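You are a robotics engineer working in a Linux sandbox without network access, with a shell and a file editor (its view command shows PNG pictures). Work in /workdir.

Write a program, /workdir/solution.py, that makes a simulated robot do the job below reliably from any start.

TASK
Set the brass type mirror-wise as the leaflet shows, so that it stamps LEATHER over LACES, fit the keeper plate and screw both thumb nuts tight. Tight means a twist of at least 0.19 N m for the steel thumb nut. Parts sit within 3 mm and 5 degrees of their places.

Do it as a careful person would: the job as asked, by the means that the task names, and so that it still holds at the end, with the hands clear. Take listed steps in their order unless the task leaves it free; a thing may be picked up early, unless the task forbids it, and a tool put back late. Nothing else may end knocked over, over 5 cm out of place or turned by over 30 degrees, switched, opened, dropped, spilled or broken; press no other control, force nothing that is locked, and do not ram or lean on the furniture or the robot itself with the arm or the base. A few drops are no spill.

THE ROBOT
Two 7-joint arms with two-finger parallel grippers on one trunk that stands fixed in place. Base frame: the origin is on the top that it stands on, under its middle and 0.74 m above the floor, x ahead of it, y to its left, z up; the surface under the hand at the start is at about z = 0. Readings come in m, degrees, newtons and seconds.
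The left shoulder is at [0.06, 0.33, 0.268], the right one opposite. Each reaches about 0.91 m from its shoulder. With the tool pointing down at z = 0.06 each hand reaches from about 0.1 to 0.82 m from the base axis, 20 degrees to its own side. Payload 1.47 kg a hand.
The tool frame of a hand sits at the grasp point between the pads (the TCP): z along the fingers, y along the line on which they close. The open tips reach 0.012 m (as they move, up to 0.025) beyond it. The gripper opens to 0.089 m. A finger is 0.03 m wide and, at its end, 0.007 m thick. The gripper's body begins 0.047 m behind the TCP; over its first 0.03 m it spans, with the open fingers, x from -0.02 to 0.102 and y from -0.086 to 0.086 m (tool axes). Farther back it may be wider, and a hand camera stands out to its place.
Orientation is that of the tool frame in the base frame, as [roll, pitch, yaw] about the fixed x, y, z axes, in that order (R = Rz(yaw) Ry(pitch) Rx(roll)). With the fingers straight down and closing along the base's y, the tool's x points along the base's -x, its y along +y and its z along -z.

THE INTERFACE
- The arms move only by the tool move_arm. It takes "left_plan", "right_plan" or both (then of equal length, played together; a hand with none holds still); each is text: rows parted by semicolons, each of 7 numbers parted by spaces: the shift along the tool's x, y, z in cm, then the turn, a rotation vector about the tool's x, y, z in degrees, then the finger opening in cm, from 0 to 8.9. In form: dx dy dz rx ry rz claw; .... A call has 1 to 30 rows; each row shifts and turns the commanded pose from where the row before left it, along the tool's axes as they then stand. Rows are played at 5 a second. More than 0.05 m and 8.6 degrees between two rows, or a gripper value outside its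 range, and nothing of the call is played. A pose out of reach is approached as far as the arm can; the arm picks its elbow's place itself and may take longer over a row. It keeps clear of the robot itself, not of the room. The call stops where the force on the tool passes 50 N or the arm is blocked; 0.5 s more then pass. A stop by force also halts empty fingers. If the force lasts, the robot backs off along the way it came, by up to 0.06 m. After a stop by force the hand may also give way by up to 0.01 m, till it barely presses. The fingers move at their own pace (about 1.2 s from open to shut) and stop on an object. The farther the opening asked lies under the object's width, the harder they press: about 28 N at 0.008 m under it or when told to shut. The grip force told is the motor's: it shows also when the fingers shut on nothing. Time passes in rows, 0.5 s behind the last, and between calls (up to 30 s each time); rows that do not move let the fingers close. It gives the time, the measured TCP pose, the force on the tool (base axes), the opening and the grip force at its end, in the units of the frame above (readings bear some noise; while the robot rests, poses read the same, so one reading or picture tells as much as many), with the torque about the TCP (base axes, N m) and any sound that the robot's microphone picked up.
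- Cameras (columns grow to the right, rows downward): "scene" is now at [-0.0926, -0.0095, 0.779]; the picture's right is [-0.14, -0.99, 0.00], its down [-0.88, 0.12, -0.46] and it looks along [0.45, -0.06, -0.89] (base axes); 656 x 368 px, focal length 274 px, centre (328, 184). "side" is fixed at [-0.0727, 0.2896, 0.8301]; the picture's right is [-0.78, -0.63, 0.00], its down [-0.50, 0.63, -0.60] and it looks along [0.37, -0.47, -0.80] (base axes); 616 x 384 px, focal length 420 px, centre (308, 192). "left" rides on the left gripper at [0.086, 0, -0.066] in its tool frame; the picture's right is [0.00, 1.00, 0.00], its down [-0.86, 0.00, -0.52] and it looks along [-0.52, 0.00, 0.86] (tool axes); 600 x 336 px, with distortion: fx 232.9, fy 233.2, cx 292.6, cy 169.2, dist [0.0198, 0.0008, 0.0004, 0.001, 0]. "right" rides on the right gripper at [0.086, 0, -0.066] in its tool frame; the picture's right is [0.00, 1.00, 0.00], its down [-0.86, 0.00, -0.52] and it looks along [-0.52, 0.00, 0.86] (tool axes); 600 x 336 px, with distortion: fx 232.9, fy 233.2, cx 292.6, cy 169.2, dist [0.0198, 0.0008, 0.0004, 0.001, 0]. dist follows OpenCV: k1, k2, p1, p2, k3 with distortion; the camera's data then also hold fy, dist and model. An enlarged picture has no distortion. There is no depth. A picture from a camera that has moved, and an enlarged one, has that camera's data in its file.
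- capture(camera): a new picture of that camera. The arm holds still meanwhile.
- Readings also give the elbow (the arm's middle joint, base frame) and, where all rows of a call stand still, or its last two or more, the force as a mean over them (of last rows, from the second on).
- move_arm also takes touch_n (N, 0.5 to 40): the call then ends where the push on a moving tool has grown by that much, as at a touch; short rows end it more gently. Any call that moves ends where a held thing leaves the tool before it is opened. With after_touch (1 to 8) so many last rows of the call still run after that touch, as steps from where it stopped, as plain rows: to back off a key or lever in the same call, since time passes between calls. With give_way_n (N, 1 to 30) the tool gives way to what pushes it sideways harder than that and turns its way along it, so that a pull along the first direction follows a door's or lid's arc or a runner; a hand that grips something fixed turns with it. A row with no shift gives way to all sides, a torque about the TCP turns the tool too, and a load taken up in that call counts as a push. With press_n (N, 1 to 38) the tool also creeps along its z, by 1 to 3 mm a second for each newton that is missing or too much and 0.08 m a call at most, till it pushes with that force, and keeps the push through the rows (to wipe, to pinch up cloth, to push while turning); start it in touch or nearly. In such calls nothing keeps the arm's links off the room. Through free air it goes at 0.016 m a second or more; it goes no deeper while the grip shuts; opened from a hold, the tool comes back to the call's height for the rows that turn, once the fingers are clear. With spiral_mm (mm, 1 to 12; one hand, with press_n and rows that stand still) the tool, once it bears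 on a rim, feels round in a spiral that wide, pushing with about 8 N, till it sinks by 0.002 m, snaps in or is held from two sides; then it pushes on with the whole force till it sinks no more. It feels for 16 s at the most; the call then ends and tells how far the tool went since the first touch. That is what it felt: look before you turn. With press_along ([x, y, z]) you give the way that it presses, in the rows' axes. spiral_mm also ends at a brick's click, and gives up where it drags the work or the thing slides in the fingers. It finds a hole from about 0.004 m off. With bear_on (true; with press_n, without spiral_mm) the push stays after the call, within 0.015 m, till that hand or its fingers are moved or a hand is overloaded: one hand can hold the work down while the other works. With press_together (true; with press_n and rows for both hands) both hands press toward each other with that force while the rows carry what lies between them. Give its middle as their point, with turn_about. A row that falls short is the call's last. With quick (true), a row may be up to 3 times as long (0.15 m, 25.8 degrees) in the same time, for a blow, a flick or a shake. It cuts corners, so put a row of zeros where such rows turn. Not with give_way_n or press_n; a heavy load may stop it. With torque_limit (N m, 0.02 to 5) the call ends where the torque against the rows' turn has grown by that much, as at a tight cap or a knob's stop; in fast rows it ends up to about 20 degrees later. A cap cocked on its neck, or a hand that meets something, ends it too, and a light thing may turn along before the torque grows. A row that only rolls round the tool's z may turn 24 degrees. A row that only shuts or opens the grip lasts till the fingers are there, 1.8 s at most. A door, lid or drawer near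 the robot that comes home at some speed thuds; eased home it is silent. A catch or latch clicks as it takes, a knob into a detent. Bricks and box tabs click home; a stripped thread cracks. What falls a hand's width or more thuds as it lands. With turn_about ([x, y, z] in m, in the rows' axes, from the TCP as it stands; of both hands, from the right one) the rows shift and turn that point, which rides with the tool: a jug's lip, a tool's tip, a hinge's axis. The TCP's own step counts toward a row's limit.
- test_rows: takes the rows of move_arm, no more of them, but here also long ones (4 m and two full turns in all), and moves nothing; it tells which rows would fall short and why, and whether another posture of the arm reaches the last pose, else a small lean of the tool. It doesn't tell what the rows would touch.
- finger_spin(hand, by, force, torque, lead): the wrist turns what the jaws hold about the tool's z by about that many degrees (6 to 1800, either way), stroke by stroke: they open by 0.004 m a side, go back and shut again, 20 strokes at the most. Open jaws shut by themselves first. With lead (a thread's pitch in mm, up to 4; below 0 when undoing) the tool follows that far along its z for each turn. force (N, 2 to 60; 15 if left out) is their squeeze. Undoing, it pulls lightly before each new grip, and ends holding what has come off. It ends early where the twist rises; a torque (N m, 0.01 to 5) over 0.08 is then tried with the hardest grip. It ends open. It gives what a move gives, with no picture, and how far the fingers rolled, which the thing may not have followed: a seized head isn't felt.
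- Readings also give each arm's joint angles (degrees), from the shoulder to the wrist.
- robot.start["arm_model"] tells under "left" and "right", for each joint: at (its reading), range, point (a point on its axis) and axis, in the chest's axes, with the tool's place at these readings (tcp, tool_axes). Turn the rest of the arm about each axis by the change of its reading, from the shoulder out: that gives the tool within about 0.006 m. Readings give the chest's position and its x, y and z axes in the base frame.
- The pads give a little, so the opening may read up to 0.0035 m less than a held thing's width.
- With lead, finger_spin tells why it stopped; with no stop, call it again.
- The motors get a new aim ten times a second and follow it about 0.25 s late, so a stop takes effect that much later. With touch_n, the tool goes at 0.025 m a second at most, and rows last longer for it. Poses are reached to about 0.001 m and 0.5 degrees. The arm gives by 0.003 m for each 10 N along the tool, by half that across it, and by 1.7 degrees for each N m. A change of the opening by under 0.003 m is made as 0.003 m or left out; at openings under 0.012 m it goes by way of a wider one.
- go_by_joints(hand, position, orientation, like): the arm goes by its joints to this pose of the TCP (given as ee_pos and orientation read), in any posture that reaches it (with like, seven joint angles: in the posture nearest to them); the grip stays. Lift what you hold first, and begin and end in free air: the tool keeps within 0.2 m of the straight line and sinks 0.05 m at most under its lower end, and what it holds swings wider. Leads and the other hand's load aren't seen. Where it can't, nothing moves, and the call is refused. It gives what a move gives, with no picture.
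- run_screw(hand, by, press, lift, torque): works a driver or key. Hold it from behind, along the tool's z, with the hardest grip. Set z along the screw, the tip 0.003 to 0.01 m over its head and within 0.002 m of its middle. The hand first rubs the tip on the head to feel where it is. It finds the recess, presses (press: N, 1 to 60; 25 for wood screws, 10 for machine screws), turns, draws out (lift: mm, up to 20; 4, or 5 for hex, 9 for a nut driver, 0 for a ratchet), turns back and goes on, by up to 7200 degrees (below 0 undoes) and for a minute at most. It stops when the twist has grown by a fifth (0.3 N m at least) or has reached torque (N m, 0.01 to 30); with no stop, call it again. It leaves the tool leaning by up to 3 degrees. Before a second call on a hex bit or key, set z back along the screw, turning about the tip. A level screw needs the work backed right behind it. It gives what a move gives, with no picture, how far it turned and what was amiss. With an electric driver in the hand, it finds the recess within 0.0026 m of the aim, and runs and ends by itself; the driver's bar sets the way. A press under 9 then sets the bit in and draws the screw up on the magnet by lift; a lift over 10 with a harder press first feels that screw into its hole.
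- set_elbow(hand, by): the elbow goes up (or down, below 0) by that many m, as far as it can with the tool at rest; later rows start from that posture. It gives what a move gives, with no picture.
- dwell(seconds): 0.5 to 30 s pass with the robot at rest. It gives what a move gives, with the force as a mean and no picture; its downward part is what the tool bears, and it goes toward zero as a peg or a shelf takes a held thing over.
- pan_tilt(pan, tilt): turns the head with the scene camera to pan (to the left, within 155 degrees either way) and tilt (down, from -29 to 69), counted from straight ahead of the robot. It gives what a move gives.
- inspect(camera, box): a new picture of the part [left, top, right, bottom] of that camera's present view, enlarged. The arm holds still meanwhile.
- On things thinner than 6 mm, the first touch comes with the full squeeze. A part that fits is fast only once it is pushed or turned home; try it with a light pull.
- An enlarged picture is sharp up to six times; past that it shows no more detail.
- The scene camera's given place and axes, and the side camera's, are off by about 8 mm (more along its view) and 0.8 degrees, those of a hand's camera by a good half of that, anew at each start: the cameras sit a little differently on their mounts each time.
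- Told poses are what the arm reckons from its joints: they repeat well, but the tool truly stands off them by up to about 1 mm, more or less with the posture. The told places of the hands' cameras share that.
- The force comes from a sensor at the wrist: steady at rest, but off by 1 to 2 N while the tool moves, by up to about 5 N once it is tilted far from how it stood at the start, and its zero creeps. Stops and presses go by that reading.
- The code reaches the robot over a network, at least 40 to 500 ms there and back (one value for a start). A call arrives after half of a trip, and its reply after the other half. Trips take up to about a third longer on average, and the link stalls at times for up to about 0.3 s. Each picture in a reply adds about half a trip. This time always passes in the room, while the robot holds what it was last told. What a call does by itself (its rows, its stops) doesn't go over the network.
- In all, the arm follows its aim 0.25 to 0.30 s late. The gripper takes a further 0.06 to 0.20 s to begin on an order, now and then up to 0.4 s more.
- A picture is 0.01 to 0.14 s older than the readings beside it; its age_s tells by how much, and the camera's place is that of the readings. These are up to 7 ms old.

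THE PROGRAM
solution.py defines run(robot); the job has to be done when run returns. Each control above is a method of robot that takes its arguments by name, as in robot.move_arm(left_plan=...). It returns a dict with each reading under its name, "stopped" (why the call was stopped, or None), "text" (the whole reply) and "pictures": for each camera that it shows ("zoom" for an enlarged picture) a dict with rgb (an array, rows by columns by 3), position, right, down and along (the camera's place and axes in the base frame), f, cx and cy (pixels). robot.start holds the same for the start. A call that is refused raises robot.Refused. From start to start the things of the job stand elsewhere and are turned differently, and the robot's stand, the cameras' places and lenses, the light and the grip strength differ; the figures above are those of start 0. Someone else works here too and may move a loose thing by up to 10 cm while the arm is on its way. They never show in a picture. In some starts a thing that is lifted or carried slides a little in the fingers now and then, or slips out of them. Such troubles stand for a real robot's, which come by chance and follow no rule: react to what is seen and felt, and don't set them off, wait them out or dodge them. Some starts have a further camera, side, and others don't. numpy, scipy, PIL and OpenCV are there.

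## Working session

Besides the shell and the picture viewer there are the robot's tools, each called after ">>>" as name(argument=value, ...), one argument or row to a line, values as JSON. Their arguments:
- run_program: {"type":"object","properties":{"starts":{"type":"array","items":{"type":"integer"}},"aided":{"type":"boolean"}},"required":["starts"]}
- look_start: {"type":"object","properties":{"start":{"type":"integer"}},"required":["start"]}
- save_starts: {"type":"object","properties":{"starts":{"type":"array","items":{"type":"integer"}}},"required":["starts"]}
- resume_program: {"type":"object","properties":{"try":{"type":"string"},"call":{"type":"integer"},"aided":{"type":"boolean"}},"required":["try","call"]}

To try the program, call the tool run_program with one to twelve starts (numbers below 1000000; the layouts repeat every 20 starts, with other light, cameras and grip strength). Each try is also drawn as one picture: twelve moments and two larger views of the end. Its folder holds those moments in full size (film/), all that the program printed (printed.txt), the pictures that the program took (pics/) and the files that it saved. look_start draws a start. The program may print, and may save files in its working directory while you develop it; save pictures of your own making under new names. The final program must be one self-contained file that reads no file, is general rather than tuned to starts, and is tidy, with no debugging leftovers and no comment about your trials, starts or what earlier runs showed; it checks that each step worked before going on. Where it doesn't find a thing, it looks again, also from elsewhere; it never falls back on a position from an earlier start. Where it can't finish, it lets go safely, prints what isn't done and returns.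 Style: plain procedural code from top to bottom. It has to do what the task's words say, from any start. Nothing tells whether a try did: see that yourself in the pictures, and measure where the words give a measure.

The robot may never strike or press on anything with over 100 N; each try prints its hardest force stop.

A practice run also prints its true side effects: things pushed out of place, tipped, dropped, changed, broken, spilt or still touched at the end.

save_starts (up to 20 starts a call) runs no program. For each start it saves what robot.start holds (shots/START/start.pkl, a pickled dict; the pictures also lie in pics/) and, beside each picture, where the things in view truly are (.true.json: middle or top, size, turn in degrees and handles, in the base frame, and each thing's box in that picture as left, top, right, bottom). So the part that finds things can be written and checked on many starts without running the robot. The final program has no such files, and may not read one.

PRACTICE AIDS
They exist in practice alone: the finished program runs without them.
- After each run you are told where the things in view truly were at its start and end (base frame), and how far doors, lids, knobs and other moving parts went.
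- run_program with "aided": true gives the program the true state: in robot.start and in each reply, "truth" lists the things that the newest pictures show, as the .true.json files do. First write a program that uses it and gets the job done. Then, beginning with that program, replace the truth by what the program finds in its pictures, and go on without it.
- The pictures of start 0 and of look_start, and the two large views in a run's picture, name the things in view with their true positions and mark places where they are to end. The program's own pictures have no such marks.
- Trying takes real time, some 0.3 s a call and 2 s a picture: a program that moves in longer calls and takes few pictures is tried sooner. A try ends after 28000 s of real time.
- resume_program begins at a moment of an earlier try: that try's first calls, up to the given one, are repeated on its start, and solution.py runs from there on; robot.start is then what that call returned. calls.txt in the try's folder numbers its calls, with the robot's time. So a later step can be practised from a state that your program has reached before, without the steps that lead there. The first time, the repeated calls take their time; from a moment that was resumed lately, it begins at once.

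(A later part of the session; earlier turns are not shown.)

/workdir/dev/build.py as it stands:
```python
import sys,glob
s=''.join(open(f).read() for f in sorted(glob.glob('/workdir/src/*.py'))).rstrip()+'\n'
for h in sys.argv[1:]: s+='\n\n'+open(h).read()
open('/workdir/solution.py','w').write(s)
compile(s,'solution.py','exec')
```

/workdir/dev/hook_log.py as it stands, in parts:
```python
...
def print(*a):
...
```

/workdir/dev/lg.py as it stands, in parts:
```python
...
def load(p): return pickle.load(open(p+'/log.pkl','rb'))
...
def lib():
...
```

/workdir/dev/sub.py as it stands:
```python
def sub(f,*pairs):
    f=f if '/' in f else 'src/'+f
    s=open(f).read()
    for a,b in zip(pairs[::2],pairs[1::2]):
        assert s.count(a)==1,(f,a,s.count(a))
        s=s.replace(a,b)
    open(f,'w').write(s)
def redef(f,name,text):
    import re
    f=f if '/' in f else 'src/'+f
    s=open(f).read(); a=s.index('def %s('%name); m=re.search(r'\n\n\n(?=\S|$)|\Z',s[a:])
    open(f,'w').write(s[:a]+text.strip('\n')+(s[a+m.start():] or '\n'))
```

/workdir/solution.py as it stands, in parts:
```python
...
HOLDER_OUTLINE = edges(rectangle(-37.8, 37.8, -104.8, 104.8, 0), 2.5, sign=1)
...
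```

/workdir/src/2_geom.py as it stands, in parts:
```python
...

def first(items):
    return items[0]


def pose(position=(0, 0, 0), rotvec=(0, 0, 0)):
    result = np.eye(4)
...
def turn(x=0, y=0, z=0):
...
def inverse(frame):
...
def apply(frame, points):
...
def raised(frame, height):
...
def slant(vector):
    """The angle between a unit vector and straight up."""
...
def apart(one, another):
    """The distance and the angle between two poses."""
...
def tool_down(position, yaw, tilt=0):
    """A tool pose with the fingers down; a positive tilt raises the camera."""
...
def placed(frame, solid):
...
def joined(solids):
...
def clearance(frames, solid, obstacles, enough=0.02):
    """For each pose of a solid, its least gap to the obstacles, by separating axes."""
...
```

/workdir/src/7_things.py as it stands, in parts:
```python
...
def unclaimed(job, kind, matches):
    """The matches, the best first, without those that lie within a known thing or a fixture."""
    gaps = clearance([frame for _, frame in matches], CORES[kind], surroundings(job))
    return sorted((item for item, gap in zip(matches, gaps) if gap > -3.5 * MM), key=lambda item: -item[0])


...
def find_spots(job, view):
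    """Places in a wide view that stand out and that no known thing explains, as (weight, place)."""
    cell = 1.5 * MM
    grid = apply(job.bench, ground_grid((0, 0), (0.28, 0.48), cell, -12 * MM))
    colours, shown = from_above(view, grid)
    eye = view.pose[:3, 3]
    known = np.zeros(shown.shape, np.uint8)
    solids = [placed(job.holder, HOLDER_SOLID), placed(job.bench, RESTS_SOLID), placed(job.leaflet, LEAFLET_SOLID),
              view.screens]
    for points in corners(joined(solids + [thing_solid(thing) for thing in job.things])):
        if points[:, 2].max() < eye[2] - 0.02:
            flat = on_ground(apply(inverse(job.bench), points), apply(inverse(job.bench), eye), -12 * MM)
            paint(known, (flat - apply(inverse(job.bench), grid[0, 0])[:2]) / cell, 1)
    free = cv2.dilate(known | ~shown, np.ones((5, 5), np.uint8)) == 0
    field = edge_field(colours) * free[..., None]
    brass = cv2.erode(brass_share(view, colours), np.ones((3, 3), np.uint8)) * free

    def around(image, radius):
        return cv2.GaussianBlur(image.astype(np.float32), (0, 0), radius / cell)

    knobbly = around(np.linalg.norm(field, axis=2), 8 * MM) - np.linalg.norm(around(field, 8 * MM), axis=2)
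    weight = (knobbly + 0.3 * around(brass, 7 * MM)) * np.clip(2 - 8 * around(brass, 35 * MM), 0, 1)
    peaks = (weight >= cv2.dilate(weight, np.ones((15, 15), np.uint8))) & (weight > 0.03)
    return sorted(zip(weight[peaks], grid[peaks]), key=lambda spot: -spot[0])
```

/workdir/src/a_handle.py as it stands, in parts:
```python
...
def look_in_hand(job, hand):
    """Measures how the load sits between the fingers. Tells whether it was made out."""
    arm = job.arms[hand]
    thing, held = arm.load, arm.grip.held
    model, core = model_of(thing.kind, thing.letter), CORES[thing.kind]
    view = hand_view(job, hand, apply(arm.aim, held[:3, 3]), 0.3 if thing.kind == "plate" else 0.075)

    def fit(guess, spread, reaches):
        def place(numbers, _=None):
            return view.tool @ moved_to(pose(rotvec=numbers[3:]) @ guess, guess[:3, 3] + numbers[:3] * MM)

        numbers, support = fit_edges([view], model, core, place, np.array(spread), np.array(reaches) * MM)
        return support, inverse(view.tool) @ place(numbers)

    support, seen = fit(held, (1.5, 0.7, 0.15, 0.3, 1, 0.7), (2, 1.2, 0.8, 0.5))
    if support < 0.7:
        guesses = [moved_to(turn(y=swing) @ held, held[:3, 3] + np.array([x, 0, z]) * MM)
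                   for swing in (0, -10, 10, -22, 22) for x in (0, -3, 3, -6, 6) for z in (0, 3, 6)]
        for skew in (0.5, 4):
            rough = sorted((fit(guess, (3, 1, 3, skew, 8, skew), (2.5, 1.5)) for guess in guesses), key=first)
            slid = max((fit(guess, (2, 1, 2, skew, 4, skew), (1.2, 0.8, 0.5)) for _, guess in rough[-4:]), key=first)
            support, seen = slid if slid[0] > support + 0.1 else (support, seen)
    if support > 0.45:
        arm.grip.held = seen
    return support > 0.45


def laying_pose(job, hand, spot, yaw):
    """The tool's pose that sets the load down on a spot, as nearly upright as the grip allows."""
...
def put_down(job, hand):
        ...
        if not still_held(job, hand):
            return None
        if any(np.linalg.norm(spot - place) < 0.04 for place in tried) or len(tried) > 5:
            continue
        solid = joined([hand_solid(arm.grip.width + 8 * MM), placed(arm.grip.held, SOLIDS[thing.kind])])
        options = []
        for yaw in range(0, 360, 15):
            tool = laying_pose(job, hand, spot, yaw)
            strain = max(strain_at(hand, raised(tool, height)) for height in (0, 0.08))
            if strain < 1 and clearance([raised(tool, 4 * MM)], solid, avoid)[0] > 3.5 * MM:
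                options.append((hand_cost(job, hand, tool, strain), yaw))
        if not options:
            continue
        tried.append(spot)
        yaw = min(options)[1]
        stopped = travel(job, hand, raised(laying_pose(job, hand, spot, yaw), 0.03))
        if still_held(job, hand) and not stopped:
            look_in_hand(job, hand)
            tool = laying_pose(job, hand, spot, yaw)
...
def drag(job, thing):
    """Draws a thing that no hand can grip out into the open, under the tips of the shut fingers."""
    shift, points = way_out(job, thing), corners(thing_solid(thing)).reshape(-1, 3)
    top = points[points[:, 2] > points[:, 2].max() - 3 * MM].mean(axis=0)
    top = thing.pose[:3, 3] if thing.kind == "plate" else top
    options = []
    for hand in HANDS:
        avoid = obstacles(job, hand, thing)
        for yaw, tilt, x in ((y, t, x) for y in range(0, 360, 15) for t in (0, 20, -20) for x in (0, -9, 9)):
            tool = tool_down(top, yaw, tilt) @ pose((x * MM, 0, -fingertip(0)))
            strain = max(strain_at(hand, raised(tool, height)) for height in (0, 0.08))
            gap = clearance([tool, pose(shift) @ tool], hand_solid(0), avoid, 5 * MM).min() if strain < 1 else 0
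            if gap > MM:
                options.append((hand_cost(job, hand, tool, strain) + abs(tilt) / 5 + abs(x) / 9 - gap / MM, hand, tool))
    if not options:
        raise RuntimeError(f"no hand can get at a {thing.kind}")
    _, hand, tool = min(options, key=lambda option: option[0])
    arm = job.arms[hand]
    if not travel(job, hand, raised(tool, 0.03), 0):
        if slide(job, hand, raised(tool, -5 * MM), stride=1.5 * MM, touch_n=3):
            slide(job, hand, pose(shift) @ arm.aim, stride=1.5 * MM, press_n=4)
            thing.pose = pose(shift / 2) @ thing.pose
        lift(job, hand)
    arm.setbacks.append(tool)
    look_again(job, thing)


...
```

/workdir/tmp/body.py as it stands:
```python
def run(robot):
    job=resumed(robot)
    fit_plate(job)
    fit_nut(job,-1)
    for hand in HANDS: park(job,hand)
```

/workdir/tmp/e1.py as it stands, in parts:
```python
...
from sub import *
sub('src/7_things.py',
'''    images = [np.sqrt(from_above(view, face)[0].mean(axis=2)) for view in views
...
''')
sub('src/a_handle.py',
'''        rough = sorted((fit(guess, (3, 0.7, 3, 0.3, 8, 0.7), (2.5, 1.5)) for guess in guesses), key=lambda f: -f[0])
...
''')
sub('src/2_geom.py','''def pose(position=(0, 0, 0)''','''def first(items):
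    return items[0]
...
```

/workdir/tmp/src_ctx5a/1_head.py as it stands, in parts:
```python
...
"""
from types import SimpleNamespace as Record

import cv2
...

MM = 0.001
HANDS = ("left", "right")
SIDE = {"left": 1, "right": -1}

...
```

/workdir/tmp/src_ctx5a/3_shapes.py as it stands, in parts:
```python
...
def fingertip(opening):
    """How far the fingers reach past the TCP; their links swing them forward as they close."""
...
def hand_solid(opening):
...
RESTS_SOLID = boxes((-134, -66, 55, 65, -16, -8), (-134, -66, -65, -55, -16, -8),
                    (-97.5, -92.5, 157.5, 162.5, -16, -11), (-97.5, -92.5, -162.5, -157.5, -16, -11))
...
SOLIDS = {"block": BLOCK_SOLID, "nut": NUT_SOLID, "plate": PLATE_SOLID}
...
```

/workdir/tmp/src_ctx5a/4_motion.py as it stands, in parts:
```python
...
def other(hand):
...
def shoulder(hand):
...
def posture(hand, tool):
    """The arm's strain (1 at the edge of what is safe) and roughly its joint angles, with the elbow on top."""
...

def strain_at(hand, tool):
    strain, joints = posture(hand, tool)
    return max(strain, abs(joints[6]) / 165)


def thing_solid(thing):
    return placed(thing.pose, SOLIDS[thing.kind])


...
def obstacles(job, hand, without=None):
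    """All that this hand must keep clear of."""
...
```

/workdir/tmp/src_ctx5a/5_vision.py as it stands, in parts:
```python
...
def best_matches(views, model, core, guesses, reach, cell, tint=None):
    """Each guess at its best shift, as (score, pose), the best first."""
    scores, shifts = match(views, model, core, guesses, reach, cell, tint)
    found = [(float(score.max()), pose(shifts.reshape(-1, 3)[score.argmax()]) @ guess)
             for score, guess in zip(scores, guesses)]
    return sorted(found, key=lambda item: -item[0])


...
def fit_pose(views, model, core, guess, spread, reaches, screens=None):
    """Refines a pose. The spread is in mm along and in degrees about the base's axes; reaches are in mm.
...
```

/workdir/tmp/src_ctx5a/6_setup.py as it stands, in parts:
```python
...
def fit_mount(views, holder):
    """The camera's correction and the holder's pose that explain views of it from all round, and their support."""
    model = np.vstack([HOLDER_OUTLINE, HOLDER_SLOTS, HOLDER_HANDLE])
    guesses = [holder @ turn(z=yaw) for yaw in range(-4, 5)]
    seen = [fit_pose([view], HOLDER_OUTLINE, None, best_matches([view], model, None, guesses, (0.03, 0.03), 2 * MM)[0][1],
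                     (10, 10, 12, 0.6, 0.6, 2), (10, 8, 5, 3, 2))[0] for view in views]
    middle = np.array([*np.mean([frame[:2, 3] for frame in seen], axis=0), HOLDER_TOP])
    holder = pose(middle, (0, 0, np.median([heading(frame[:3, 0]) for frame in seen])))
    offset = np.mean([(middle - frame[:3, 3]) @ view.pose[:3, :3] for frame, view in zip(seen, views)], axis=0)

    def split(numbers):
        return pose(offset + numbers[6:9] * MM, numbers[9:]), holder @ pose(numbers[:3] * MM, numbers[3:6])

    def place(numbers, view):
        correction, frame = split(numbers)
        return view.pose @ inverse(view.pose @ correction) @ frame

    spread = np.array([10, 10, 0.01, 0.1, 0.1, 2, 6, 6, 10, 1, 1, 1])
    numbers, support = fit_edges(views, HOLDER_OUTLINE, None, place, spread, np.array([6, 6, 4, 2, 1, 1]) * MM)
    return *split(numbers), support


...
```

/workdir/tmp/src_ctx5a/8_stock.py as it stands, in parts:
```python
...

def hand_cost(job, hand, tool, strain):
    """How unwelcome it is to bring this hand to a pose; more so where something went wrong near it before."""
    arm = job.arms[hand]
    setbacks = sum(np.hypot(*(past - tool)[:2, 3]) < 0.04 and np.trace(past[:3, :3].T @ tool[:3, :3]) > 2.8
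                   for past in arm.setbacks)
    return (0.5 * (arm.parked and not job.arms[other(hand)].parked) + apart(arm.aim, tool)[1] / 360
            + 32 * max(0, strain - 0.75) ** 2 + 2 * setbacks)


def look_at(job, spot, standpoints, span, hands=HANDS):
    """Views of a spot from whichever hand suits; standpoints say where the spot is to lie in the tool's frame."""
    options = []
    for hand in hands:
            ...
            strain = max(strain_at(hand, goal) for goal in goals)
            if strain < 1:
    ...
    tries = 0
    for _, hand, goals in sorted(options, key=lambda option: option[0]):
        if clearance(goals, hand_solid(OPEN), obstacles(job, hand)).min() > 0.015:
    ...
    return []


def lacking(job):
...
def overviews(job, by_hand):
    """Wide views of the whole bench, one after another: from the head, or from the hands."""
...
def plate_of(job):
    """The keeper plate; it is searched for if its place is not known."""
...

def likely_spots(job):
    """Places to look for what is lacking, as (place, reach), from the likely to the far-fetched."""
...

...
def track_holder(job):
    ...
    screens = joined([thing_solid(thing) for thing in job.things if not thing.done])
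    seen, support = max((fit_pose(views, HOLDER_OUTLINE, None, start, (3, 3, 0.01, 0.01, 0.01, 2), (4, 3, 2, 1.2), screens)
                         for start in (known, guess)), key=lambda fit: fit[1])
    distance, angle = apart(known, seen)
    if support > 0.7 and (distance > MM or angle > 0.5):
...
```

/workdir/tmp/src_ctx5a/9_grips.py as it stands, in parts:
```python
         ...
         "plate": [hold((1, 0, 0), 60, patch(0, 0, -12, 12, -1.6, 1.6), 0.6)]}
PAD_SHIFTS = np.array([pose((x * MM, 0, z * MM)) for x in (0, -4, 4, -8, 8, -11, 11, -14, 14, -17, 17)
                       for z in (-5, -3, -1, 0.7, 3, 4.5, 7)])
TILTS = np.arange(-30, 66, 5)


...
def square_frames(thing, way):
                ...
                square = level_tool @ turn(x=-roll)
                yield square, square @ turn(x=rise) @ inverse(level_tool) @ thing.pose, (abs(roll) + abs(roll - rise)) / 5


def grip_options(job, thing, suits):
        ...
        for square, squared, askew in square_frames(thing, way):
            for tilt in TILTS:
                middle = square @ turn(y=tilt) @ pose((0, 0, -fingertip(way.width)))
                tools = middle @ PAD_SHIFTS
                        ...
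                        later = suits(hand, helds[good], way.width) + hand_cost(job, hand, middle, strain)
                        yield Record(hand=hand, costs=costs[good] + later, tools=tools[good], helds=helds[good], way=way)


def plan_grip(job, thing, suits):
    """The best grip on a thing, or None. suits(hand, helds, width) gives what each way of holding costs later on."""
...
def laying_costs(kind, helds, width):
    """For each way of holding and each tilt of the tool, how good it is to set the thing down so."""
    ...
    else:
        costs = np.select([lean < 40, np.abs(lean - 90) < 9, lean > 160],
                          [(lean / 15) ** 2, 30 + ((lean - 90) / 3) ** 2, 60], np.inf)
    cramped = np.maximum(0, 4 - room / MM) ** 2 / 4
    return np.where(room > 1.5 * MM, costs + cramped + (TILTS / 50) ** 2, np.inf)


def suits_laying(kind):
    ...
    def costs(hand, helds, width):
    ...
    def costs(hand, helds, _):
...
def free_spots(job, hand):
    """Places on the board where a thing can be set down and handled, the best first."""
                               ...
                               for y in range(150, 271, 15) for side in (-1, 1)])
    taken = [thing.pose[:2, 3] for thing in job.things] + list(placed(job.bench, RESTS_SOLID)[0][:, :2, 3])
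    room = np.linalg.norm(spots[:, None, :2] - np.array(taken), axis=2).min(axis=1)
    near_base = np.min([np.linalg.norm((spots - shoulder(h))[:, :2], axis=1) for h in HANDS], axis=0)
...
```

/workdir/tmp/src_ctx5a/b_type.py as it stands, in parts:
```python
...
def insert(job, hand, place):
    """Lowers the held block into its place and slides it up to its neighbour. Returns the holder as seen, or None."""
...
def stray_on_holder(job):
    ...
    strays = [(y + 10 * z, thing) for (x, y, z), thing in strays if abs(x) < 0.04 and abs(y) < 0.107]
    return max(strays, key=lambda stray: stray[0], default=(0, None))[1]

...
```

```bash
cd /workdir && cat > tmp/e2.py <<'EOF'
import sys; sys.path.insert(0,'dev')
from sub import *
sub('2_geom.py','''def first(items):
    return items[0]


''','')
sub('1_head.py','''from types import SimpleNamespace as Record
''','''from operator import itemgetter
from types import SimpleNamespace as Record
''','''MM = 0.001
''','''MM = 0.001
RATING = itemgetter(0)
''')
sub('a_handle.py','guesses), key=first)','guesses), key=RATING)','rough[-4:]), key=first)','rough[-4:]), key=RATING)',
'''    _, hand, tool = min(options, key=lambda option: option[0])''','''    _, hand, tool = min(options, key=RATING)''')
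sub('5_vision.py','sorted(found, key=lambda item: -item[0])','sorted(found, key=RATING, reverse=True)')
sub('7_things.py','if gap > -3.5 * MM), key=lambda item: -item[0])','if gap > -3.5 * MM), key=RATING, reverse=True)',
 'key=lambda spot: -spot[0])','key=RATING, reverse=True)')
sub('8_stock.py','sorted(options, key=lambda option: option[0])','sorted(options, key=RATING)')
sub('b_type.py','key=lambda stray: stray[0], ','key=RATING, ')
redef('4_motion.py','strain_at','''
def strain_at(hand, tool):
    """The arm's strain, counting also the roll of its wrist and how near it comes to the other arm's base."""
    strain, joints = posture(hand, tool)
    body = apply(tool, [(0, 0, -0.08), (0, 0, -0.25)])
    room = np.linalg.norm((body - shoulder(other(hand)))[:, :2], axis=1).min()
    return max(strain, abs(joints[6]) / 165, 2 - room / 0.19)
''')
redef('8_stock.py','hand_cost','''
def hand_cost(job, hand, tool, strain):
    """How unwelcome it is to bring this hand to a pose; more so where something went wrong near it before."""
    arm = job.arms[hand]
    setbacks = sum(2 if np.trace(past[:3, :3].T @ tool[:3, :3]) > 2.8 else 0.4
                   for past in arm.setbacks if np.hypot(*(past - tool)[:2, 3]) < 0.04)
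    return (0.5 * (arm.parked and not job.arms[other(hand)].parked) + apart(arm.aim, tool)[1] / 360
            + 32 * max(0, strain - 0.75) ** 2 + setbacks)
''')
redef('8_stock.py','likely_spots','''
def striking_spots(job, by_hand, least):
    """Places that stand out in wide views by a least weight, as (place, reach)."""
    visited = []
    for view in overviews(job, by_hand):
        spots = [spot for weight, spot in find_spots(job, view) if weight > least]
        count = len(lacking(job))
        for spot in sorted(spots[:count], key=lambda place: place[1]) + spots[count:]:
            known = [thing.pose[:3, 3] for thing in job.things] + visited
            if all(np.hypot(*(spot - place)[:2]) > 0.016 for place in known):
                visited.append(spot)
                yield spot, 0.02


def spots_on_work(job):
    """Places on the holder and on the plate, where wide views don't tell what lies there."""
    for frame in (job.holder, plate_of(job).pose):
        yield from ((apply(frame, (0, y, 0.005)), 0.04) for y in (-0.075, 0, 0.075))


def likely_spots(job):
    """Places to look for what is lacking, as (place, reach), from the likely to the far-fetched."""
    lost_at, job.lost_at = job.lost_at, None
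    if lost_at is not None:
        yield np.array([*lost_at[:2], 0.025]), 0.035
    for _ in range(2):
        yield from striking_spots(job, False, 0.33)
    if lost_at is not None:
        yield from spots_on_work(job)
    for by_hand, least in ((True, 0.33), (False, 0.14), (True, 0.2)):
        yield from striking_spots(job, by_hand, least)
    yield from spots_on_work(job)
''')
sub('8_stock.py','''    seen, support = max((fit_pose(views, HOLDER_OUTLINE, None, start, (3, 3, 0.01, 0.01, 0.01, 2), (4, 3, 2, 1.2), screens)
                         for start in (known, guess)), key=lambda fit: fit[1])
''','''    fits = [fit_pose(views, HOLDER_OUTLINE, None, start, (3, 3, 0.01, 0.01, 0.01, 2), (4, 3, 2, 1.2), screens)
            for start in (known, guess)]
    seen, support = max(fits, key=lambda fit: fit[1])
''')
sub('6_setup.py','''    seen = [fit_pose([view], HOLDER_OUTLINE, None, best_matches([view], model, None, guesses, (0.03, 0.03), 2 * MM)[0][1],
                     (10, 10, 12, 0.6, 0.6, 2), (10, 8, 5, 3, 2))[0] for view in views]
''','''    seen = []
    for view in views:
        _, guess = best_matches([view], model, None, guesses, (0.03, 0.03), 2 * MM)[0]
        seen.append(fit_pose([view], HOLDER_OUTLINE, None, guess, (10, 10, 12, 0.6, 0.6, 2), (10, 8, 5, 3, 2))[0])
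''')
sub('9_grips.py','''                yield square, square @ turn(x=rise) @ inverse(level_tool) @ thing.pose, (abs(roll) + abs(roll - rise)) / 5
''','''                askew = (abs(roll) + abs(roll - rise)) / 5
                yield square, square @ turn(x=rise) @ inverse(level_tool) @ thing.pose, askew
''','''                        yield Record(hand=hand, costs=costs[good] + later, tools=tools[good], helds=helds[good], way=way)
''','''                        yield Record(hand=hand, way=way, costs=costs[good] + later, tools=tools[good],
                                     helds=helds[good])
''')
EOF
python3 tmp/e2.py && awk 'length>120{print FILENAME":"FNR}' src/*.py; python3 dev/mkresume.py runs/019_start109 757 tmp/body.py && python3 -m pyflakes solution.py 2>&1 | head; grep -n "c757\|c75[0-9]\|c76[0-9]" runs/019_start109/log.txt | cut -c1-150
```

```text
snapshot look 757
python3.13: No module named pyflakes
172:1116.3 c757   sits True R R like 0.99 sup 1.00 [-0.5  0.2  0.2] [-0.4 -0.2  0. ]
173:1116.3 c757 = review_type True
174:1116.3 c757 pick nut None [ 317. -312.    5.] tilt0 yaw-17.9 s0.92 | right w25 open34 tilt0 cost2.0 held [ 0.  0. 22.]
175:1135.6 c769 = pick True w23.2
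176:1135.6 c769 start_nut -1
```

>>> resume_program(
  try="019_start109",
  call=757,
  aided=true,
)

```text
start 109: the program ran to its end; ended at 2044 s after 598 calls; force stops 0; side effects: none; picture: runs/020_start109/film.png
truly, at the start (base frame, m): type holder middle [0.389, 0.015, 0.029], turned -90.0 degrees; letter l block middle [0.485, -0.161, 0.026], turned -19.0 degrees; letter e block middle [0.508, 0.195, 0.012], turned 32.0 degrees; letter a block middle [0.33, -0.157, 0.026], turned -76.0 degrees; letter t block middle [0.355, 0.343, 0.008], turned 131.0 degrees; letter h block middle [0.392, -0.143, 0.026], turned 140.0 degrees; letter e block middle [0.449, 0.215, 0.026], turned -50.0 degrees; letter r block middle [0.45, -0.2, 0.026], turned -90.0 degrees; letter l block middle [0.275, 0.22, 0.026], turned 79.0 degrees; letter a block middle [0.474, -0.116, 0.026], turned 34.0 degrees; letter c block middle [0.361, 0.16, 0.026], turned 86.0 degrees; letter e block middle [0.385, -0.271, 0.026], turned -170.0 degrees; letter s block middle [0.398, 0.201, 0.026], turned 9.0 degrees; blue keeper plate middle [0.25, 0.015, 0.024], turned -90.0 degrees; steel thumb nut middle [0.267, 0.27, 0.019], turned 31.0 degrees; steel thumb nut middle [0.317, -0.312, 0.005], turned -67.0 degrees
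truly, at the end (base frame, m): type holder middle [0.389, 0.015, 0.029], turned -90.0 degrees; letter l block middle [0.334, -0.018, 0.034], turned -90.0 degrees; letter e block middle [0.367, 0.046, 0.034], turned -90.0 degrees; letter a block middle [0.368, -0.002, 0.034], turned -90.0 degrees; letter t block middle [0.367, 0.014, 0.034], turned -90.0 degrees; letter h block middle [0.367, 0.03, 0.034], turned -90.0 degrees; letter e block middle [0.368, -0.018, 0.034], turned -90.0 degrees; letter r block middle [0.367, 0.063, 0.034], turned -90.0 degrees; letter l block middle [0.368, -0.034, 0.034], turned -90.0 degrees; letter a block middle [0.333, -0.002, 0.034], turned -90.0 degrees; letter c block middle [0.333, 0.014, 0.034], turned -90.0 degrees; letter e block middle [0.333, 0.03, 0.034], turned -90.0 degrees; letter s block middle [0.333, 0.047, 0.034], turned -90.0 degrees; blue keeper plate middle [0.351, 0.015, 0.032], turned -90.0 degrees; steel thumb nut middle [0.267, 0.27, 0.019], turned 31.0 degrees; steel thumb nut middle [0.358, -0.15, 0.019], turned -83.0 degrees
Traceback (most recent call last):
  File "solution.py", line 2077, in run
    try: _run(Counter(robot))
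         ~~~~^^^^^^^^^^^^^^^^
  File "solution.py", line 1973, in run
    fit_nut(job,-1)
    ~~~~~~~^^^^^^^^
  File "solution.py", line 1918, in fit_nut
    raise RuntimeError("a thumb nut does not get tight")
RuntimeError: a thumb nut does not get tight
```

```bash
cd /workdir && head -90 runs/020_start109/log.txt | cut -c1-210
```

```text
1117.8 c1   review_type 
1125.2 c8     = track_holder [0. 0. 0.] [0. 0. 0.]
1136.2 c17    sits True L L like 0.98 sup 1.00 [-0.2  0.1  0.1] [-0.4 -0.4 -0. ]
1136.2 c17    sits True E E like 0.98 sup 1.00 [-0.2  0.1  0.1] [-0.4 -0.3 -0.1]
1136.2 c17    sits True A A like 0.99 sup 1.00 [-0.1  0.1  0.1] [-0.2 -0.7 -0.1]
1136.2 c17    sits True T T like 0.99 sup 1.00 [-0.2  0.1  0.1] [-0.2 -0.3 -0. ]
1136.2 c17    sits True H H like 0.99 sup 0.90 [-0.3  0.1  0.2] [-0.3 -0.4 -0.1]
1136.2 c17    sits True E E like 0.99 sup 1.00 [-0.3  0.1  0.2] [-0.4 -0.  -0.1]
1136.2 c17    sits False R None like 0.00 sup 1.00 [-0.5  0.2  0.1] [ 0.  -0.1  0. ]
1136.2 c17    sits True L L like 0.98 sup 1.00 [-0.2  0.2  0.1] [ 0.1 -0.5  0.1]
1136.2 c17    sits True A A like 0.98 sup 0.99 [-0.2  0.3  0.1] [ 0.3 -0.7  0.2]
1136.2 c17    sits True C C like 0.98 sup 1.00 [-0.2  0.2  0.2] [ 0.1 -0.4  0.1]
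1136.2 c17    sits True E E like 0.98 sup 1.00 [-0.4  0.2  0.2] [ 0.3 -0.2 -0. ]
1136.2 c17    sits True S S like 0.98 sup 1.00 [-1.   0.1  0.2] [ 0.1 -0.2  0.1]
1147.2 c26    sits False R None like 0.00 sup 0.00 [0. 0. 0.] [-0. -0. -0.]
1156.2 c35    sits True R R like 0.99 sup 1.00 [-0.5  0.2  0.2] [-0.3 -0.2 -0.2]
1156.2 c35  = review_type True
1156.2 c35  pick nut None [ 317. -312.    5.] tilt0 yaw-17.9 s0.92 | right w25 open34 tilt0 cost2.0 held [ 0.  0. 22.]
1174.4 c47      move right {'touch_n': 10} err [0.3 0.1 0. ] F [ 0.1 -0.2 -0.4] w23.2 
1175.8 c48  = pick True w23.2
1175.8 c48  start_nut -1
1183.0 c54    in hand True shift [-0.7  0.1 -0. ] rot [ 0.  -0.2  0. ] sup 0.73 TRUE-EST [-0.8  0.7 -0.9]
1183.0 c55    = sight_holder [-0.4 -0.8  0. ] [-0.   0.   0.2] sup 1.00 TRUE-EST [-0.2  0.6 -1. ]
1192.2 c60      move right {'touch_n': 5} err [-0.2  0.2  8.3] F [-0.4 -0.2  0.3] w23.2 TOUCH
1195.4 c61      move right {'press_n': 6, 'spiral_mm': 3} err [-0.7 -0.9 -8.1] F [0.  0.  1.1] w23.2 stopped in row 3 (right hand): it sank and bears again, or is held from two sides; the commanded pose is now 
1198.1 c64    in hand True shift [-0.1 -0.  -0. ] rot [-0.  -0.3 -0. ] sup 0.71 TRUE-EST [-0.5  0.7  0.3]
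1198.1 c64  = start_nut False
1198.1 c64  put_down right
1200.4 c66    in hand True shift [ 0.1 -0.   0. ] rot [0.  0.1 0. ] sup 0.78 TRUE-EST [-0.6  0.1  0.2]
1206.1 c68      move right {'touch_n': 4} err [-0.   0.1  4. ] F [ 0.2 -0.4  0.8] w23.2 TOUCH
1219.0 c80    = examine [ 356.2 -135.1] -> nut None [ 357.1 -134.7   19. ] tilt180 yaw-76.9 s0.91
1230.3 c87  = track_holder [0. 0. 0.] [0. 0. 0.]
1230.3 c87  rearrange nut None [ 357.1 -134.7   19. ] tilt180 yaw-76.9 s0.91
1230.3 c87    pick nut None [ 357.1 -134.7   19. ] tilt180 yaw-76.9 s0.91 | right w25 open34 tilt10 cost61.2 held [14.  0. 22.]
1250.9 c98        move right {'touch_n': 10} err [-0.   0.5 -0.3] F [ 0.3 -0.2 -0.4] w23.2 
1252.2 c99    = pick True w23.2
1252.2 c99    put_down right
1253.8 c101     in hand True shift [0.1 0.2 0. ] rot [-0.  -0.1  0. ] sup 0.86 TRUE-EST [0.1 1.5 0.7]
1259.8 c103       move right {'touch_n': 4} err [ 0.6 -0.3  2.9] F [ 0.  -0.3  0.3] w23.2 TOUCH
1273.7 c115     = examine [ 356.2 -150.1] -> nut None [ 357.8 -149.2   19. ] tilt180 yaw-134.4 s0.91
1273.7 c115 rearrange nut None [ 357.8 -149.2   19. ] tilt180 yaw-134.4 s0.91
1273.7 c115   pick nut None [ 357.8 -149.2   19. ] tilt180 yaw-134.4 s0.91 | right w25 open34 tilt10 cost61.2 held [14. -0. 22.]
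1293.6 c124       move right {'touch_n': 10} err [-0.3  0.1  0.6] F [ 0.2 -0.2 -0.5] w24.8 
1295.0 c125   = pick True w24.8
1295.0 c125   put_down right
1296.6 c127     in hand True shift [-1.1  0.   0. ] rot [ 0.1 -0.  -0. ] sup 0.78 TRUE-EST [-1.3  0.4 -0. ]
1302.4 c129       move right {'touch_n': 4} err [0.9 0.7 2.2] F [ 1.  -0.6  3.4] w24.8 
1315.3 c141     = examine [ 356.2 -150.1] -> nut None [ 357.7 -149.4   19. ] tilt180 yaw-143.0 s0.94
1315.3 c141 rearrange nut None [ 357.7 -149.4   19. ] tilt180 yaw-143.0 s0.94
1315.3 c141   pick nut None [ 357.7 -149.4   19. ] tilt180 yaw-143.0 s0.94 | right w25 open34 tilt10 cost61.2 held [14.  0. 22.]
1336.1 c151       move right {'touch_n': 10} err [-0.5  0.3  0.5] F [ 0.2  0.1 -0.5] w24.8 
1337.5 c152   = pick True w24.8
1337.5 c152   put_down right
1339.0 c154     in hand True shift [-1.4  0.  -0. ] rot [ 0.  -0.1 -0. ] sup 0.79 TRUE-EST [-0.9  0.  -0.4]
1345.1 c156       move right {'touch_n': 4} err [0.4 0.4 2.1] F [ 0.2 -0.2  0.8] w24.8 TOUCH
1358.7 c168     = examine [ 356.2 -150.1] -> nut None [ 357.6 -149.6   19. ] tilt180 yaw-151.1 s0.91
1358.7 c168 rearrange nut None [ 357.6 -149.6   19. ] tilt180 yaw-151.1 s0.91
1358.7 c168   pick nut None [ 357.6 -149.6   19. ] tilt180 yaw-151.1 s0.91 | right w25 open34 tilt10 cost61.2 held [14. -0. 22.]
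1379.7 c178       move right {'touch_n': 10} err [0.4 0.1 0.1] F [ 0.5 -0.4 -0.6] w24.8 
1381.0 c179   = pick True w24.8
1381.0 c179   put_down right
1382.6 c181     in hand True shift [-1.5  0.  -0. ] rot [ 0.  -0.2 -0. ] sup 0.73 TRUE-EST [-0.3 -0.1 -0.5]
1388.5 c183       move right {'touch_n': 4} err [1.  0.6 2.3] F [-0.1 -0.5  0.7] w24.8 TOUCH
1401.2 c195     = examine [ 356.2 -150.1] -> nut None [ 358.  -149.5   19. ] tilt180 yaw-164.7 s0.92
1401.2 c195 rearrange nut None [ 358.  -149.5   19. ] tilt180 yaw-164.7 s0.92
1401.2 c195   pick nut None [ 358.  -149.5   19. ] tilt180 yaw-164.7 s0.92 | right w25 open34 tilt10 cost61.2 held [14.  0. 22.]
1422.3 c205       move right {'touch_n': 10} err [-0.3  0.5  0.9] F [ 0.4 -0.5 -0.4] w24.8 
1423.7 c206   = pick True w24.8
1423.7 c206   put_down right
1425.3 c208     in hand True shift [-1.1  0.  -0. ] rot [ 0.   0.2 -0. ] sup 0.76 TRUE-EST [-0.5  0.6  0.2]
1431.4 c210       move right {'touch_n': 4} err [1.3 0.7 1.9] F [-0.2 -0.5  1.1] w24.8 TOUCH
1444.3 c222     = examine [ 356.2 -150.1] -> nut None [ 357.9 -149.7   19. ] tilt180 yaw-126.3 s0.90
1444.3 c222 rearrange nut None [ 357.9 -149.7   19. ] tilt180 yaw-126.3 s0.90
1444.3 c222   pick nut None [ 357.9 -149.7   19. ] tilt180 yaw-126.3 s0.90 | right w25 open34 tilt10 cost61.2 held [14.  0. 22.]
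1465.6 c232       move right {'touch_n': 10} err [-0.3  0.1  0.2] F [ 0.4 -0.1 -0.8] w23.2 
1466.9 c233   = pick True w23.2
1466.9 c233   put_down right
1468.6 c235     in hand True shift [ 0.1  0.2 -0. ] rot [-0.  -0.4  0. ] sup 0.88 TRUE-EST [0.3 0.7 0.1]
1474.0 c237       move right {'touch_n': 4} err [ 0.4 -0.2  3.1] F [ 0.4 -0.3  0. ] w23.2 TOUCH
1486.9 c249     = examine [ 356.2 -150.1] -> nut None [ 358.1 -149.6   19. ] tilt180 yaw-169.1 s0.91
1486.9 c249 rearrange nut None [ 358.1 -149.6   19. ] tilt180 yaw-169.1 s0.91
1486.9 c249   pick nut None [ 358.1 -149.6   19. ] tilt180 yaw-169.1 s0.91 | right w25 open34 tilt10 cost61.2 held [14. -0. 22.]
1507.9 c259       move right {'touch_n': 10} err [1.  0.5 0.1] F [ 0.2 -0.1 -0.8] w23.2 
1509.3 c260   = pick True w23.2
1509.3 c260   put_down right
1510.9 c262     in hand True shift [-1.  0. -0.] rot [ 0.   0.2 -0. ] sup 0.72 TRUE-EST [-0.7  0.8 -0.3]
1516.0 c264       move right {'touch_n': 4} err [ 0.4 -0.   3.9] F [-0.1 -0.5  0.9] w23.2 TOUCH
1529.4 c276     = examine [ 356.2 -150.1] -> nut None [ 358.1 -150.1   19. ] tilt180 yaw-128.3 s0.90
1529.4 c276 rearrange nut None [ 358.1 -150.1   19. ] tilt180 yaw-128.3 s0.90
1529.4 c276   pick nut None [ 358.1 -150.1   19. ] tilt180 yaw-128.3 s0.90 | right w25 open34 tilt10 cost61.2 held [14.  0. 22.]
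```

```bash
cd /workdir && cat dev/lg.py | head -40; cat runs/01[789]*/joints.txt | grep -o "tilt [0-9]*" | awk '{print int($2/5)*5}' | sort -n | uniq -c | tail -8; grep -h "tilt [56][0-9] " runs/01[789]*/joints.txt | cut -c1-130 | awk 'NR%25==0' | head
```

```text
import pickle,sys,glob,numpy as np,cv2
sys.path.insert(0,'/workdir')
def load(p): return pickle.load(open(p+'/log.pkl','rb'))
def img(v): return cv2.imdecode(v['png'],1)
def sheet(ims,cols,out,scale=1):
    ims=[cv2.resize(np.clip(i,0,255).astype(np.uint8),None,fx=scale,fy=scale,interpolation=cv2.INTER_AREA) for i in ims]
    h=max(i.shape[0] for i in ims); w=max(i.shape[1] for i in ims); rows=-(-len(ims)//cols)
    S=np.zeros((rows*h,cols*w,3),np.uint8)
    for k,i in enumerate(ims):
        if i.ndim==2: i=np.dstack([i]*3)
        S[k//cols*h:k//cols*h+i.shape[0],k%cols*w:k%cols*w+i.shape[1]]=i
    cv2.imwrite(out,S[...,::-1])
import json,os
def lib():
    import types
    m=types.ModuleType('sol'); s=''.join(open(f).read() for f in sorted(glob.glob('/workdir/src/*.py')))
    open('/workdir/tmp/lib_sol.py','w').write(s); exec(compile(s,'/workdir/tmp/lib_sol.py','exec'),m.__dict__); return m
def pic(path):
    j=json.load(open(path[:-4]+'.json')); j['rgb']=cv2.imread(path)[...,::-1]; return j
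def view_of(S,d):
    v=S.Record(**d); v.rgb=cv2.GaussianBlur(img(d).astype(np.float32),(0,0),0.8); return v
def draw(S,v,frame,model,core=None,im=None,col=(255,0,0)):
    im=np.clip(v.rgb,0,255).astype(np.uint8).copy() if im is None else im
    p=S.seen_edges(model,core,frame,v.pose[:3,3])
    for x,y in S.project(v,S.apply(frame,p[:,:3])):
        if abs(x)<2000 and abs(y)<2000: cv2.circle(im,(int(round(x*16)),int(round(y*16))),16,col,-1,shift=4)
    return im
def looks(S,pattern='/workdir/runs/00[78]*'):
    for r in sorted(glob.glob(pattern)):
        L,T,J=load(r)
        if J is None: continue
        for t in T:
            vs=[e[1] for e in L if e[0][0]=='look' and e[0][1]==t['name'] and np.allclose(e[0][2],t['centre'])]
            if vs: yield r.split('_')[-1],t,[view_of(S,v) for v in vs],J
     10 30
      5 35
      7 40
      1 45
     12 50
     21 55
     41 60
     15 65
616 c465 r j [ -12   53   67  121   56    2 -121] el [ 311 -335  428] tcp [414 152  84] yaw -85 tilt 55 st 0.68 roll -137 
827 c607 l j [ 64  21 -26 125 -30  85 145] el [147 207 525] tcp [380 253 114] yaw -87 tilt 60 st 0.12 roll 151 
530 c357 l j [ -57   13   22  142   39   70 -155] el [139 416 542] tcp [355 362  71] yaw 88 tilt 55 st 0.30 roll -158 
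```

```bash
cd /workdir && cat > tmp/e3.py <<'EOF'
import sys; sys.path.insert(0,'dev')
from sub import *
sub('9_grips.py','''TILTS = np.arange(-30, 66, 5)
''','''TILTS = np.arange(-30, 81, 5)
''','''            for tilt in TILTS:
''','''            for tilt in TILTS[TILTS <= 65]:
''','''        costs = np.select([lean < 40, np.abs(lean - 90) < 9, lean > 160],
                          [(lean / 15) ** 2, 30 + ((lean - 90) / 3) ** 2, 60], np.inf)
    cramped = np.maximum(0, 4 - room / MM) ** 2 / 4
    return np.where(room > 1.5 * MM, costs + cramped + (TILTS / 50) ** 2, np.inf)
''','''        costs = np.select([lean < 40, np.abs(lean - 90) < 13, lean > 160],
                          [(lean / 15) ** 2, 30 + ((lean - 90) / 5) ** 2, 60], np.inf)
    awkward = np.maximum(0, 4 - room / MM) ** 2 / 4 + (TILTS / 50) ** 2 + np.maximum(0, TILTS - 65) / 2
    return np.where(room > 1.5 * MM, costs + awkward, np.inf)
''','''    taken = [thing.pose[:2, 3] for thing in job.things] + list(placed(job.bench, RESTS_SOLID)[0][:, :2, 3])
''','''    taken = [thing.pose[:2, 3] for thing in job.things + [job.arms[hand].load]]
    taken += list(placed(job.bench, RESTS_SOLID)[0][:, :2, 3])
''')
EOF
python3 tmp/e3.py; cat > tmp/t_flip.py <<'EOF'
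import sys; sys.path.insert(0,'dev')
from lg import *
S=lib(); np.set_printoptions(precision=1,suppress=True)
L,J=load('runs/020_start109')
J=[x for x in [e for e in L if e[1]<=90][-1][3] if hasattr(x,'arms')][0]
nut=[t for t in J.things if t.kind=='nut'][-1]
print(nut.pose[:3,3]*1000,S.slant(nut.pose[:3,2]))
def show(nut):
    g=S.plan_grip(J,nut,S.suits_laying('nut'))
    c=S.laying_costs('nut',g.held[None],g.width)[0]
    t=S.TILTS[c.argmin()]
    print(g.hand,'w',g.width,'pick tilt',S.slant(-g.tool[:3,2]),'held',g.held[:3,3]*1000,'d',(S.fingertip(g.width)-g.held[2,3])*1000,'cost %.1f'%g.cost,'lay tilt',t,'lean',S.slant((S.tool_down((0,0,0),0,t)@g.held)[:3,2]),c[np.isfinite(c)])
    arm=J.arms[g.hand]; arm.grip=g; arm.load=nut; arm.aim=g.tool
    avoid=S.obstacles(J,g.hand,nut)
    solid = S.joined([S.hand_solid(arm.grip.width + 8 * S.MM), S.placed(arm.grip.held, S.SOLIDS['nut'])])
    for spot in S.free_spots(J,g.hand)[:4]:
        o=[]
        for yaw in range(0,360,15):
            tool=S.laying_pose(J,g.hand,spot,yaw)
            st=max(S.strain_at(g.hand,S.raised(tool,h)) for h in (0,.08))
            if st<1 and S.clearance([S.raised(tool,.004)],solid,avoid)[0]>.0035: o.append((yaw,round(float(st),2)))
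        print('  ',spot*1000,o)
show(nut)
for yaw in (0,45,90,135,180,270):
    nut.pose=S.pose((0.38,-0.2,0.0265),(0,0,yaw))@S.turn(y=90); show(nut)
EOF
python3 tmp/t_flip.py
```

```text
[ 357.1 -134.7   19. ] 179.99999914622634
right w 0.025 pick tilt 0.0 held [-14.  -0.  22.] d 2.999999999999999 cost 45.5 lay tilt 80 lean 99.9999999999979 [60.6 60.1 60.  60.1 44.1]
   [ 416.2 -149.9   14. ] [(285, 0.99)]
   [ 416.3 -164.9   14. ] [(285, 0.99)]
   [ 431.2 -134.8   14. ] [(285, 0.98)]
   [ 401.3 -179.9   14. ] [(300, 0.98)]
right w 0.025 pick tilt 10.000000000000012 held [-11.   0.  22.] d 3.000000000000006 cost 3.7 lay tilt 65 lean 14.999999999999996 [31.2 30.  31.  34.   6.3  5.   4.   3.2  3.   6. ]
   [ 431.3 -164.8   14. ] [(60, 0.99), (75, 0.96), (90, 0.95), (120, 0.95), (135, 0.97), (270, 0.98), (285, 0.96)]
   [ 446.4 -194.8   14. ] [(75, 0.96), (90, 0.95), (105, 0.95), (120, 0.96), (135, 0.98), (255, 0.99), (270, 0.97), (285, 0.95)]
   [ 446.4 -209.8   14. ] [(75, 0.96), (90, 0.95), (105, 0.95), (120, 0.96), (135, 0.98), (255, 0.99), (270, 0.97), (285, 0.95)]
   [ 431.5 -239.8   14. ] [(60, 0.98), (75, 0.96), (90, 0.96), (105, 0.96), (120, 0.98), (255, 1.0), (270, 0.97), (285, 0.96)]
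right w 0.025 pick tilt 10.000000000000012 held [-11.   0.  22.] d 3.000000000000013 cost 3.7 lay tilt 65 lean 15.000000000000018 [31.2 30.  31.  34.   6.3  5.   4.   3.2  3.   6. ]
   [ 416.2 -149.9   14. ] [(60, 1.0), (75, 0.97), (270, 0.98), (285, 0.96), (300, 0.95)]
   [ 431.3 -164.8   14. ] [(60, 0.99), (75, 0.96), (90, 0.95), (120, 0.95), (135, 0.97), (270, 0.98), (285, 0.96)]
   [ 386.2 -135.    14. ] [(285, 0.98), (300, 0.96)]
   [ 401.2 -134.9   14. ] [(270, 0.99), (285, 0.97), (300, 0.96)]
right w 0.025 pick tilt 10.000000000000012 held [-11.   0.  22.] d 3.000000000000006 cost 3.7 lay tilt 65 lean 14.999999999999996 [31.2 30.  31.  34.   6.3  5.   4.   3.2  3.   6. ]
   [ 416.2 -149.9   14. ] [(60, 1.0), (75, 0.97), (270, 0.98), (285, 0.96), (300, 0.95)]
   [ 386.2 -135.    14. ] [(285, 0.98), (300, 0.96)]
   [ 371.2 -135.    14. ] [(285, 0.99), (300, 0.97)]
   [ 341.2 -150.1   14. ] [(135, 1.0), (300, 0.99), (315, 0.98)]
right w 0.025 pick tilt 14.999999999999996 held [-11.   0.  22.] d 2.9999999999999925 cost 3.9 lay tilt 60 lean 15.000000000000018 [30.4 31.  34.   6.1  4.8  3.8  3.   2.8  3.3]
   [ 341.2 -150.1   14. ] [(90, 0.99), (105, 0.98), (120, 0.97), (135, 0.98), (285, 0.98), (300, 0.97), (315, 0.97), (330, 0.98)]
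   [ 326.3 -165.2   14. ] [(90, 0.99), (105, 0.98), (120, 0.98), (135, 0.99), (285, 0.99), (300, 0.98), (315, 0.98), (330, 0.99)]
   [ 371.2 -135.    14. ] [(75, 0.99), (90, 0.97), (105, 0.96), (120, 0.96), (135, 0.97), (270, 0.99), (285, 0.97), (300, 0.96)]
   [ 356.2 -135.1   14. ] [(75, 1.0), (90, 0.98), (105, 0.97), (120, 0.96), (270, 0.99), (285, 0.98), (300, 0.97), (315, 0.96)]
left w 0.025 pick tilt 10.000000000000012 held [-11.   0.  22.] d 3.0000000000000027 cost 4.5 lay tilt 65 lean 14.999999999999996 [31.2 30.  31.  34.   6.3  5.   4.   3.2  3.   6. ]
   [ 326.3 -165.2   14. ] [(30, 0.86), (60, 0.9), (90, 0.99)]
   [ 341.2 -150.1   14. ] []
   [ 326.2 -150.2   14. ] []
   [ 356.6 -255.1   14. ] [(45, 0.81), (60, 0.84), (75, 0.89), (90, 0.94), (135, 0.98), (150, 0.92)]
right w 0.025 pick tilt 14.999999999999996 held [-11.   0.  22.] d 3.000000000000006 cost 4.2 lay tilt 60 lean 15.000000000000018 [30.4 31.  34.   6.1  4.8  3.8  3.   2.8  3.3]
   [ 416.6 -254.9   14. ] [(60, 0.99), (75, 0.97), (90, 0.96), (105, 0.96), (120, 0.97), (135, 0.99), (255, 0.98), (270, 0.97), (285, 0.96), (300, 0.96)]
   [ 356.6 -255.1   14. ] [(75, 0.99), (90, 0.99), (105, 0.99), (120, 0.99), (270, 0.99), (285, 0.99), (300, 0.99), (315, 1.0)]
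   [ 431.5 -239.8   14. ] [(60, 0.98), (75, 0.96), (90, 0.95), (105, 0.95), (120, 0.96), (135, 0.98), (240, 1.0), (255, 0.98), (270, 0.96), (285, 0.95)]
   [ 431.6 -254.8   14. ] [(60, 0.98), (75, 0.96), (90, 0.95), (105, 0.95), (120, 0.96), (135, 0.98), (240, 1.0), (255, 0.97), (270, 0.96), (285, 0.95)]
```

```bash
cd /workdir && cat > tmp/e3.py <<'EOF'
import sys; sys.path.insert(0,'dev')
from sub import *
sub('9_grips.py','''TILTS = np.arange(-30, 81, 5)
''','''TILTS = np.arange(-30, 66, 5)
''','''            for tilt in TILTS[TILTS <= 65]:
''','''            for tilt in TILTS:
''',''' + (TILTS / 50) ** 2 + np.maximum(0, TILTS - 65) / 2
''',''' + (TILTS / 50) ** 2
''','''PAD_SHIFTS = np.array([pose((x * MM, 0, z * MM)) for x in (0, -4, 4, -8, 8, -11, 11, -14, 14, -17, 17)
                       for z in (-5, -3, -1, 0.7, 3, 4.5, 7)])
''','''PAD_SHIFTS = np.array([pose((x * MM, 0, z * MM)) for z in (-5, -3, -1, 0.7, 2, 3, 4.5, 7)
                       for x in (0, -4, 4, -8, 8, -11, 11, -12.5, 12.5, -14, 14, -17, 17)])
''')
EOF
python3 tmp/e3.py; python3 tmp/t_flip.py | head -6
```

```text
[ 357.1 -134.7   19. ] 179.99999914622634
right w 0.025 pick tilt 65.0 held [-12.5   0.   23. ] d 2.000000000000033 cost 36.7 lay tilt -20 lean 95.0000000000029 [32.1 34.1 60.8 61.  61.2 61.9 63.1]
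   [ 371.4 -195.    14. ] [(60, 0.99), (75, 0.9), (90, 0.82), (105, 0.75), (120, 0.69), (135, 0.64), (150, 0.59), (165, 0.56), (180, 0.54), (195, 0.52), (210, 0.52), (225, 0.53), (240, 0.56), (255, 0.59), (270, 0.63), (285, 0.68), (300, 0.74), (315, 0.81), (330, 0.89), (345, 0.98)]
   [ 356.4 -195.1   14. ] [(60, 0.99), (75, 0.91), (90, 0.83), (105, 0.76), (120, 0.7), (135, 0.65), (150, 0.6), (165, 0.57), (180, 0.55), (195, 0.53), (210, 0.53), (225, 0.54), (240, 0.56), (255, 0.59), (270, 0.63), (285, 0.68), (300, 0.74), (315, 0.81), (330, 0.88), (345, 0.97)]
   [ 401.3 -179.9   14. ] [(60, 0.98), (75, 0.9), (90, 0.82), (105, 0.74), (120, 0.68), (135, 0.62), (150, 0.57), (165, 0.54), (180, 0.51), (195, 0.5), (210, 0.49), (225, 0.51), (240, 0.53), (255, 0.57), (270, 0.61), (285, 0.67), (300, 0.73), (315, 0.8), (330, 0.88), (345, 0.97)]
   [ 386.4 -195.    14. ] [(60, 0.98), (75, 0.89), (90, 0.81), (105, 0.74), (120, 0.68), (135, 0.63), (150, 0.58), (165, 0.55), (180, 0.52), (195, 0.51), (210, 0.51), (225, 0.52), (240, 0.55), (255, 0.58), (270, 0.63), (285, 0.68), (300, 0.74), (315, 0.81), (330, 0.89), (345, 0.98)]
```

```bash
cd /workdir && python3 dev/mkresume.py runs/019_start109 757 tmp/body.py
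```

```text
snapshot look 757
```

>>> resume_program(
  try="019_start109",
  call=757,
  aided=true,
)

```text
start 109: the program ran to its end; ended at 1665 s after 245 calls; force stops 0; side effects: none; picture: runs/021_start109/film.png
truly, at the start (base frame, m): type holder middle [0.389, 0.015, 0.029], turned -90.0 degrees; letter l block middle [0.485, -0.161, 0.026], turned -19.0 degrees; letter e block middle [0.508, 0.195, 0.012], turned 32.0 degrees; letter a block middle [0.33, -0.157, 0.026], turned -76.0 degrees; letter t block middle [0.355, 0.343, 0.008], turned 131.0 degrees; letter h block middle [0.392, -0.143, 0.026], turned 140.0 degrees; letter e block middle [0.449, 0.215, 0.026], turned -50.0 degrees; letter r block middle [0.45, -0.2, 0.026], turned -90.0 degrees; letter l block middle [0.275, 0.22, 0.026], turned 79.0 degrees; letter a block middle [0.474, -0.116, 0.026], turned 34.0 degrees; letter c block middle [0.361, 0.16, 0.026], turned 86.0 degrees; letter e block middle [0.385, -0.271, 0.026], turned -170.0 degrees; letter s block middle [0.398, 0.201, 0.026], turned 9.0 degrees; blue keeper plate middle [0.25, 0.015, 0.024], turned -90.0 degrees; steel thumb nut middle [0.267, 0.27, 0.019], turned 31.0 degrees; steel thumb nut middle [0.317, -0.312, 0.005], turned -67.0 degrees
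truly, at the end (base frame, m): type holder middle [0.389, 0.015, 0.029], turned -90.0 degrees; letter l block middle [0.333, -0.018, 0.034], turned -90.0 degrees; letter e block middle [0.367, 0.046, 0.034], turned -90.0 degrees; letter a block middle [0.367, -0.002, 0.034], turned -90.0 degrees; letter t block middle [0.367, 0.014, 0.034], turned -90.0 degrees; letter h block middle [0.367, 0.03, 0.034], turned -90.0 degrees; letter e block middle [0.367, -0.018, 0.034], turned -90.0 degrees; letter r block middle [0.367, 0.063, 0.034], turned -90.0 degrees; letter l block middle [0.367, -0.034, 0.034], turned -90.0 degrees; letter a block middle [0.333, -0.002, 0.034], turned -90.0 degrees; letter c block middle [0.333, 0.014, 0.034], turned -90.0 degrees; letter e block middle [0.333, 0.03, 0.034], turned -90.0 degrees; letter s block middle [0.333, 0.047, 0.034], turned -90.0 degrees; blue keeper plate middle [0.351, 0.015, 0.032], turned -90.0 degrees; steel thumb nut middle [0.267, 0.27, 0.019], turned 31.0 degrees; steel thumb nut middle [0.35, -0.073, 0.039], turned -96.0 degrees
```

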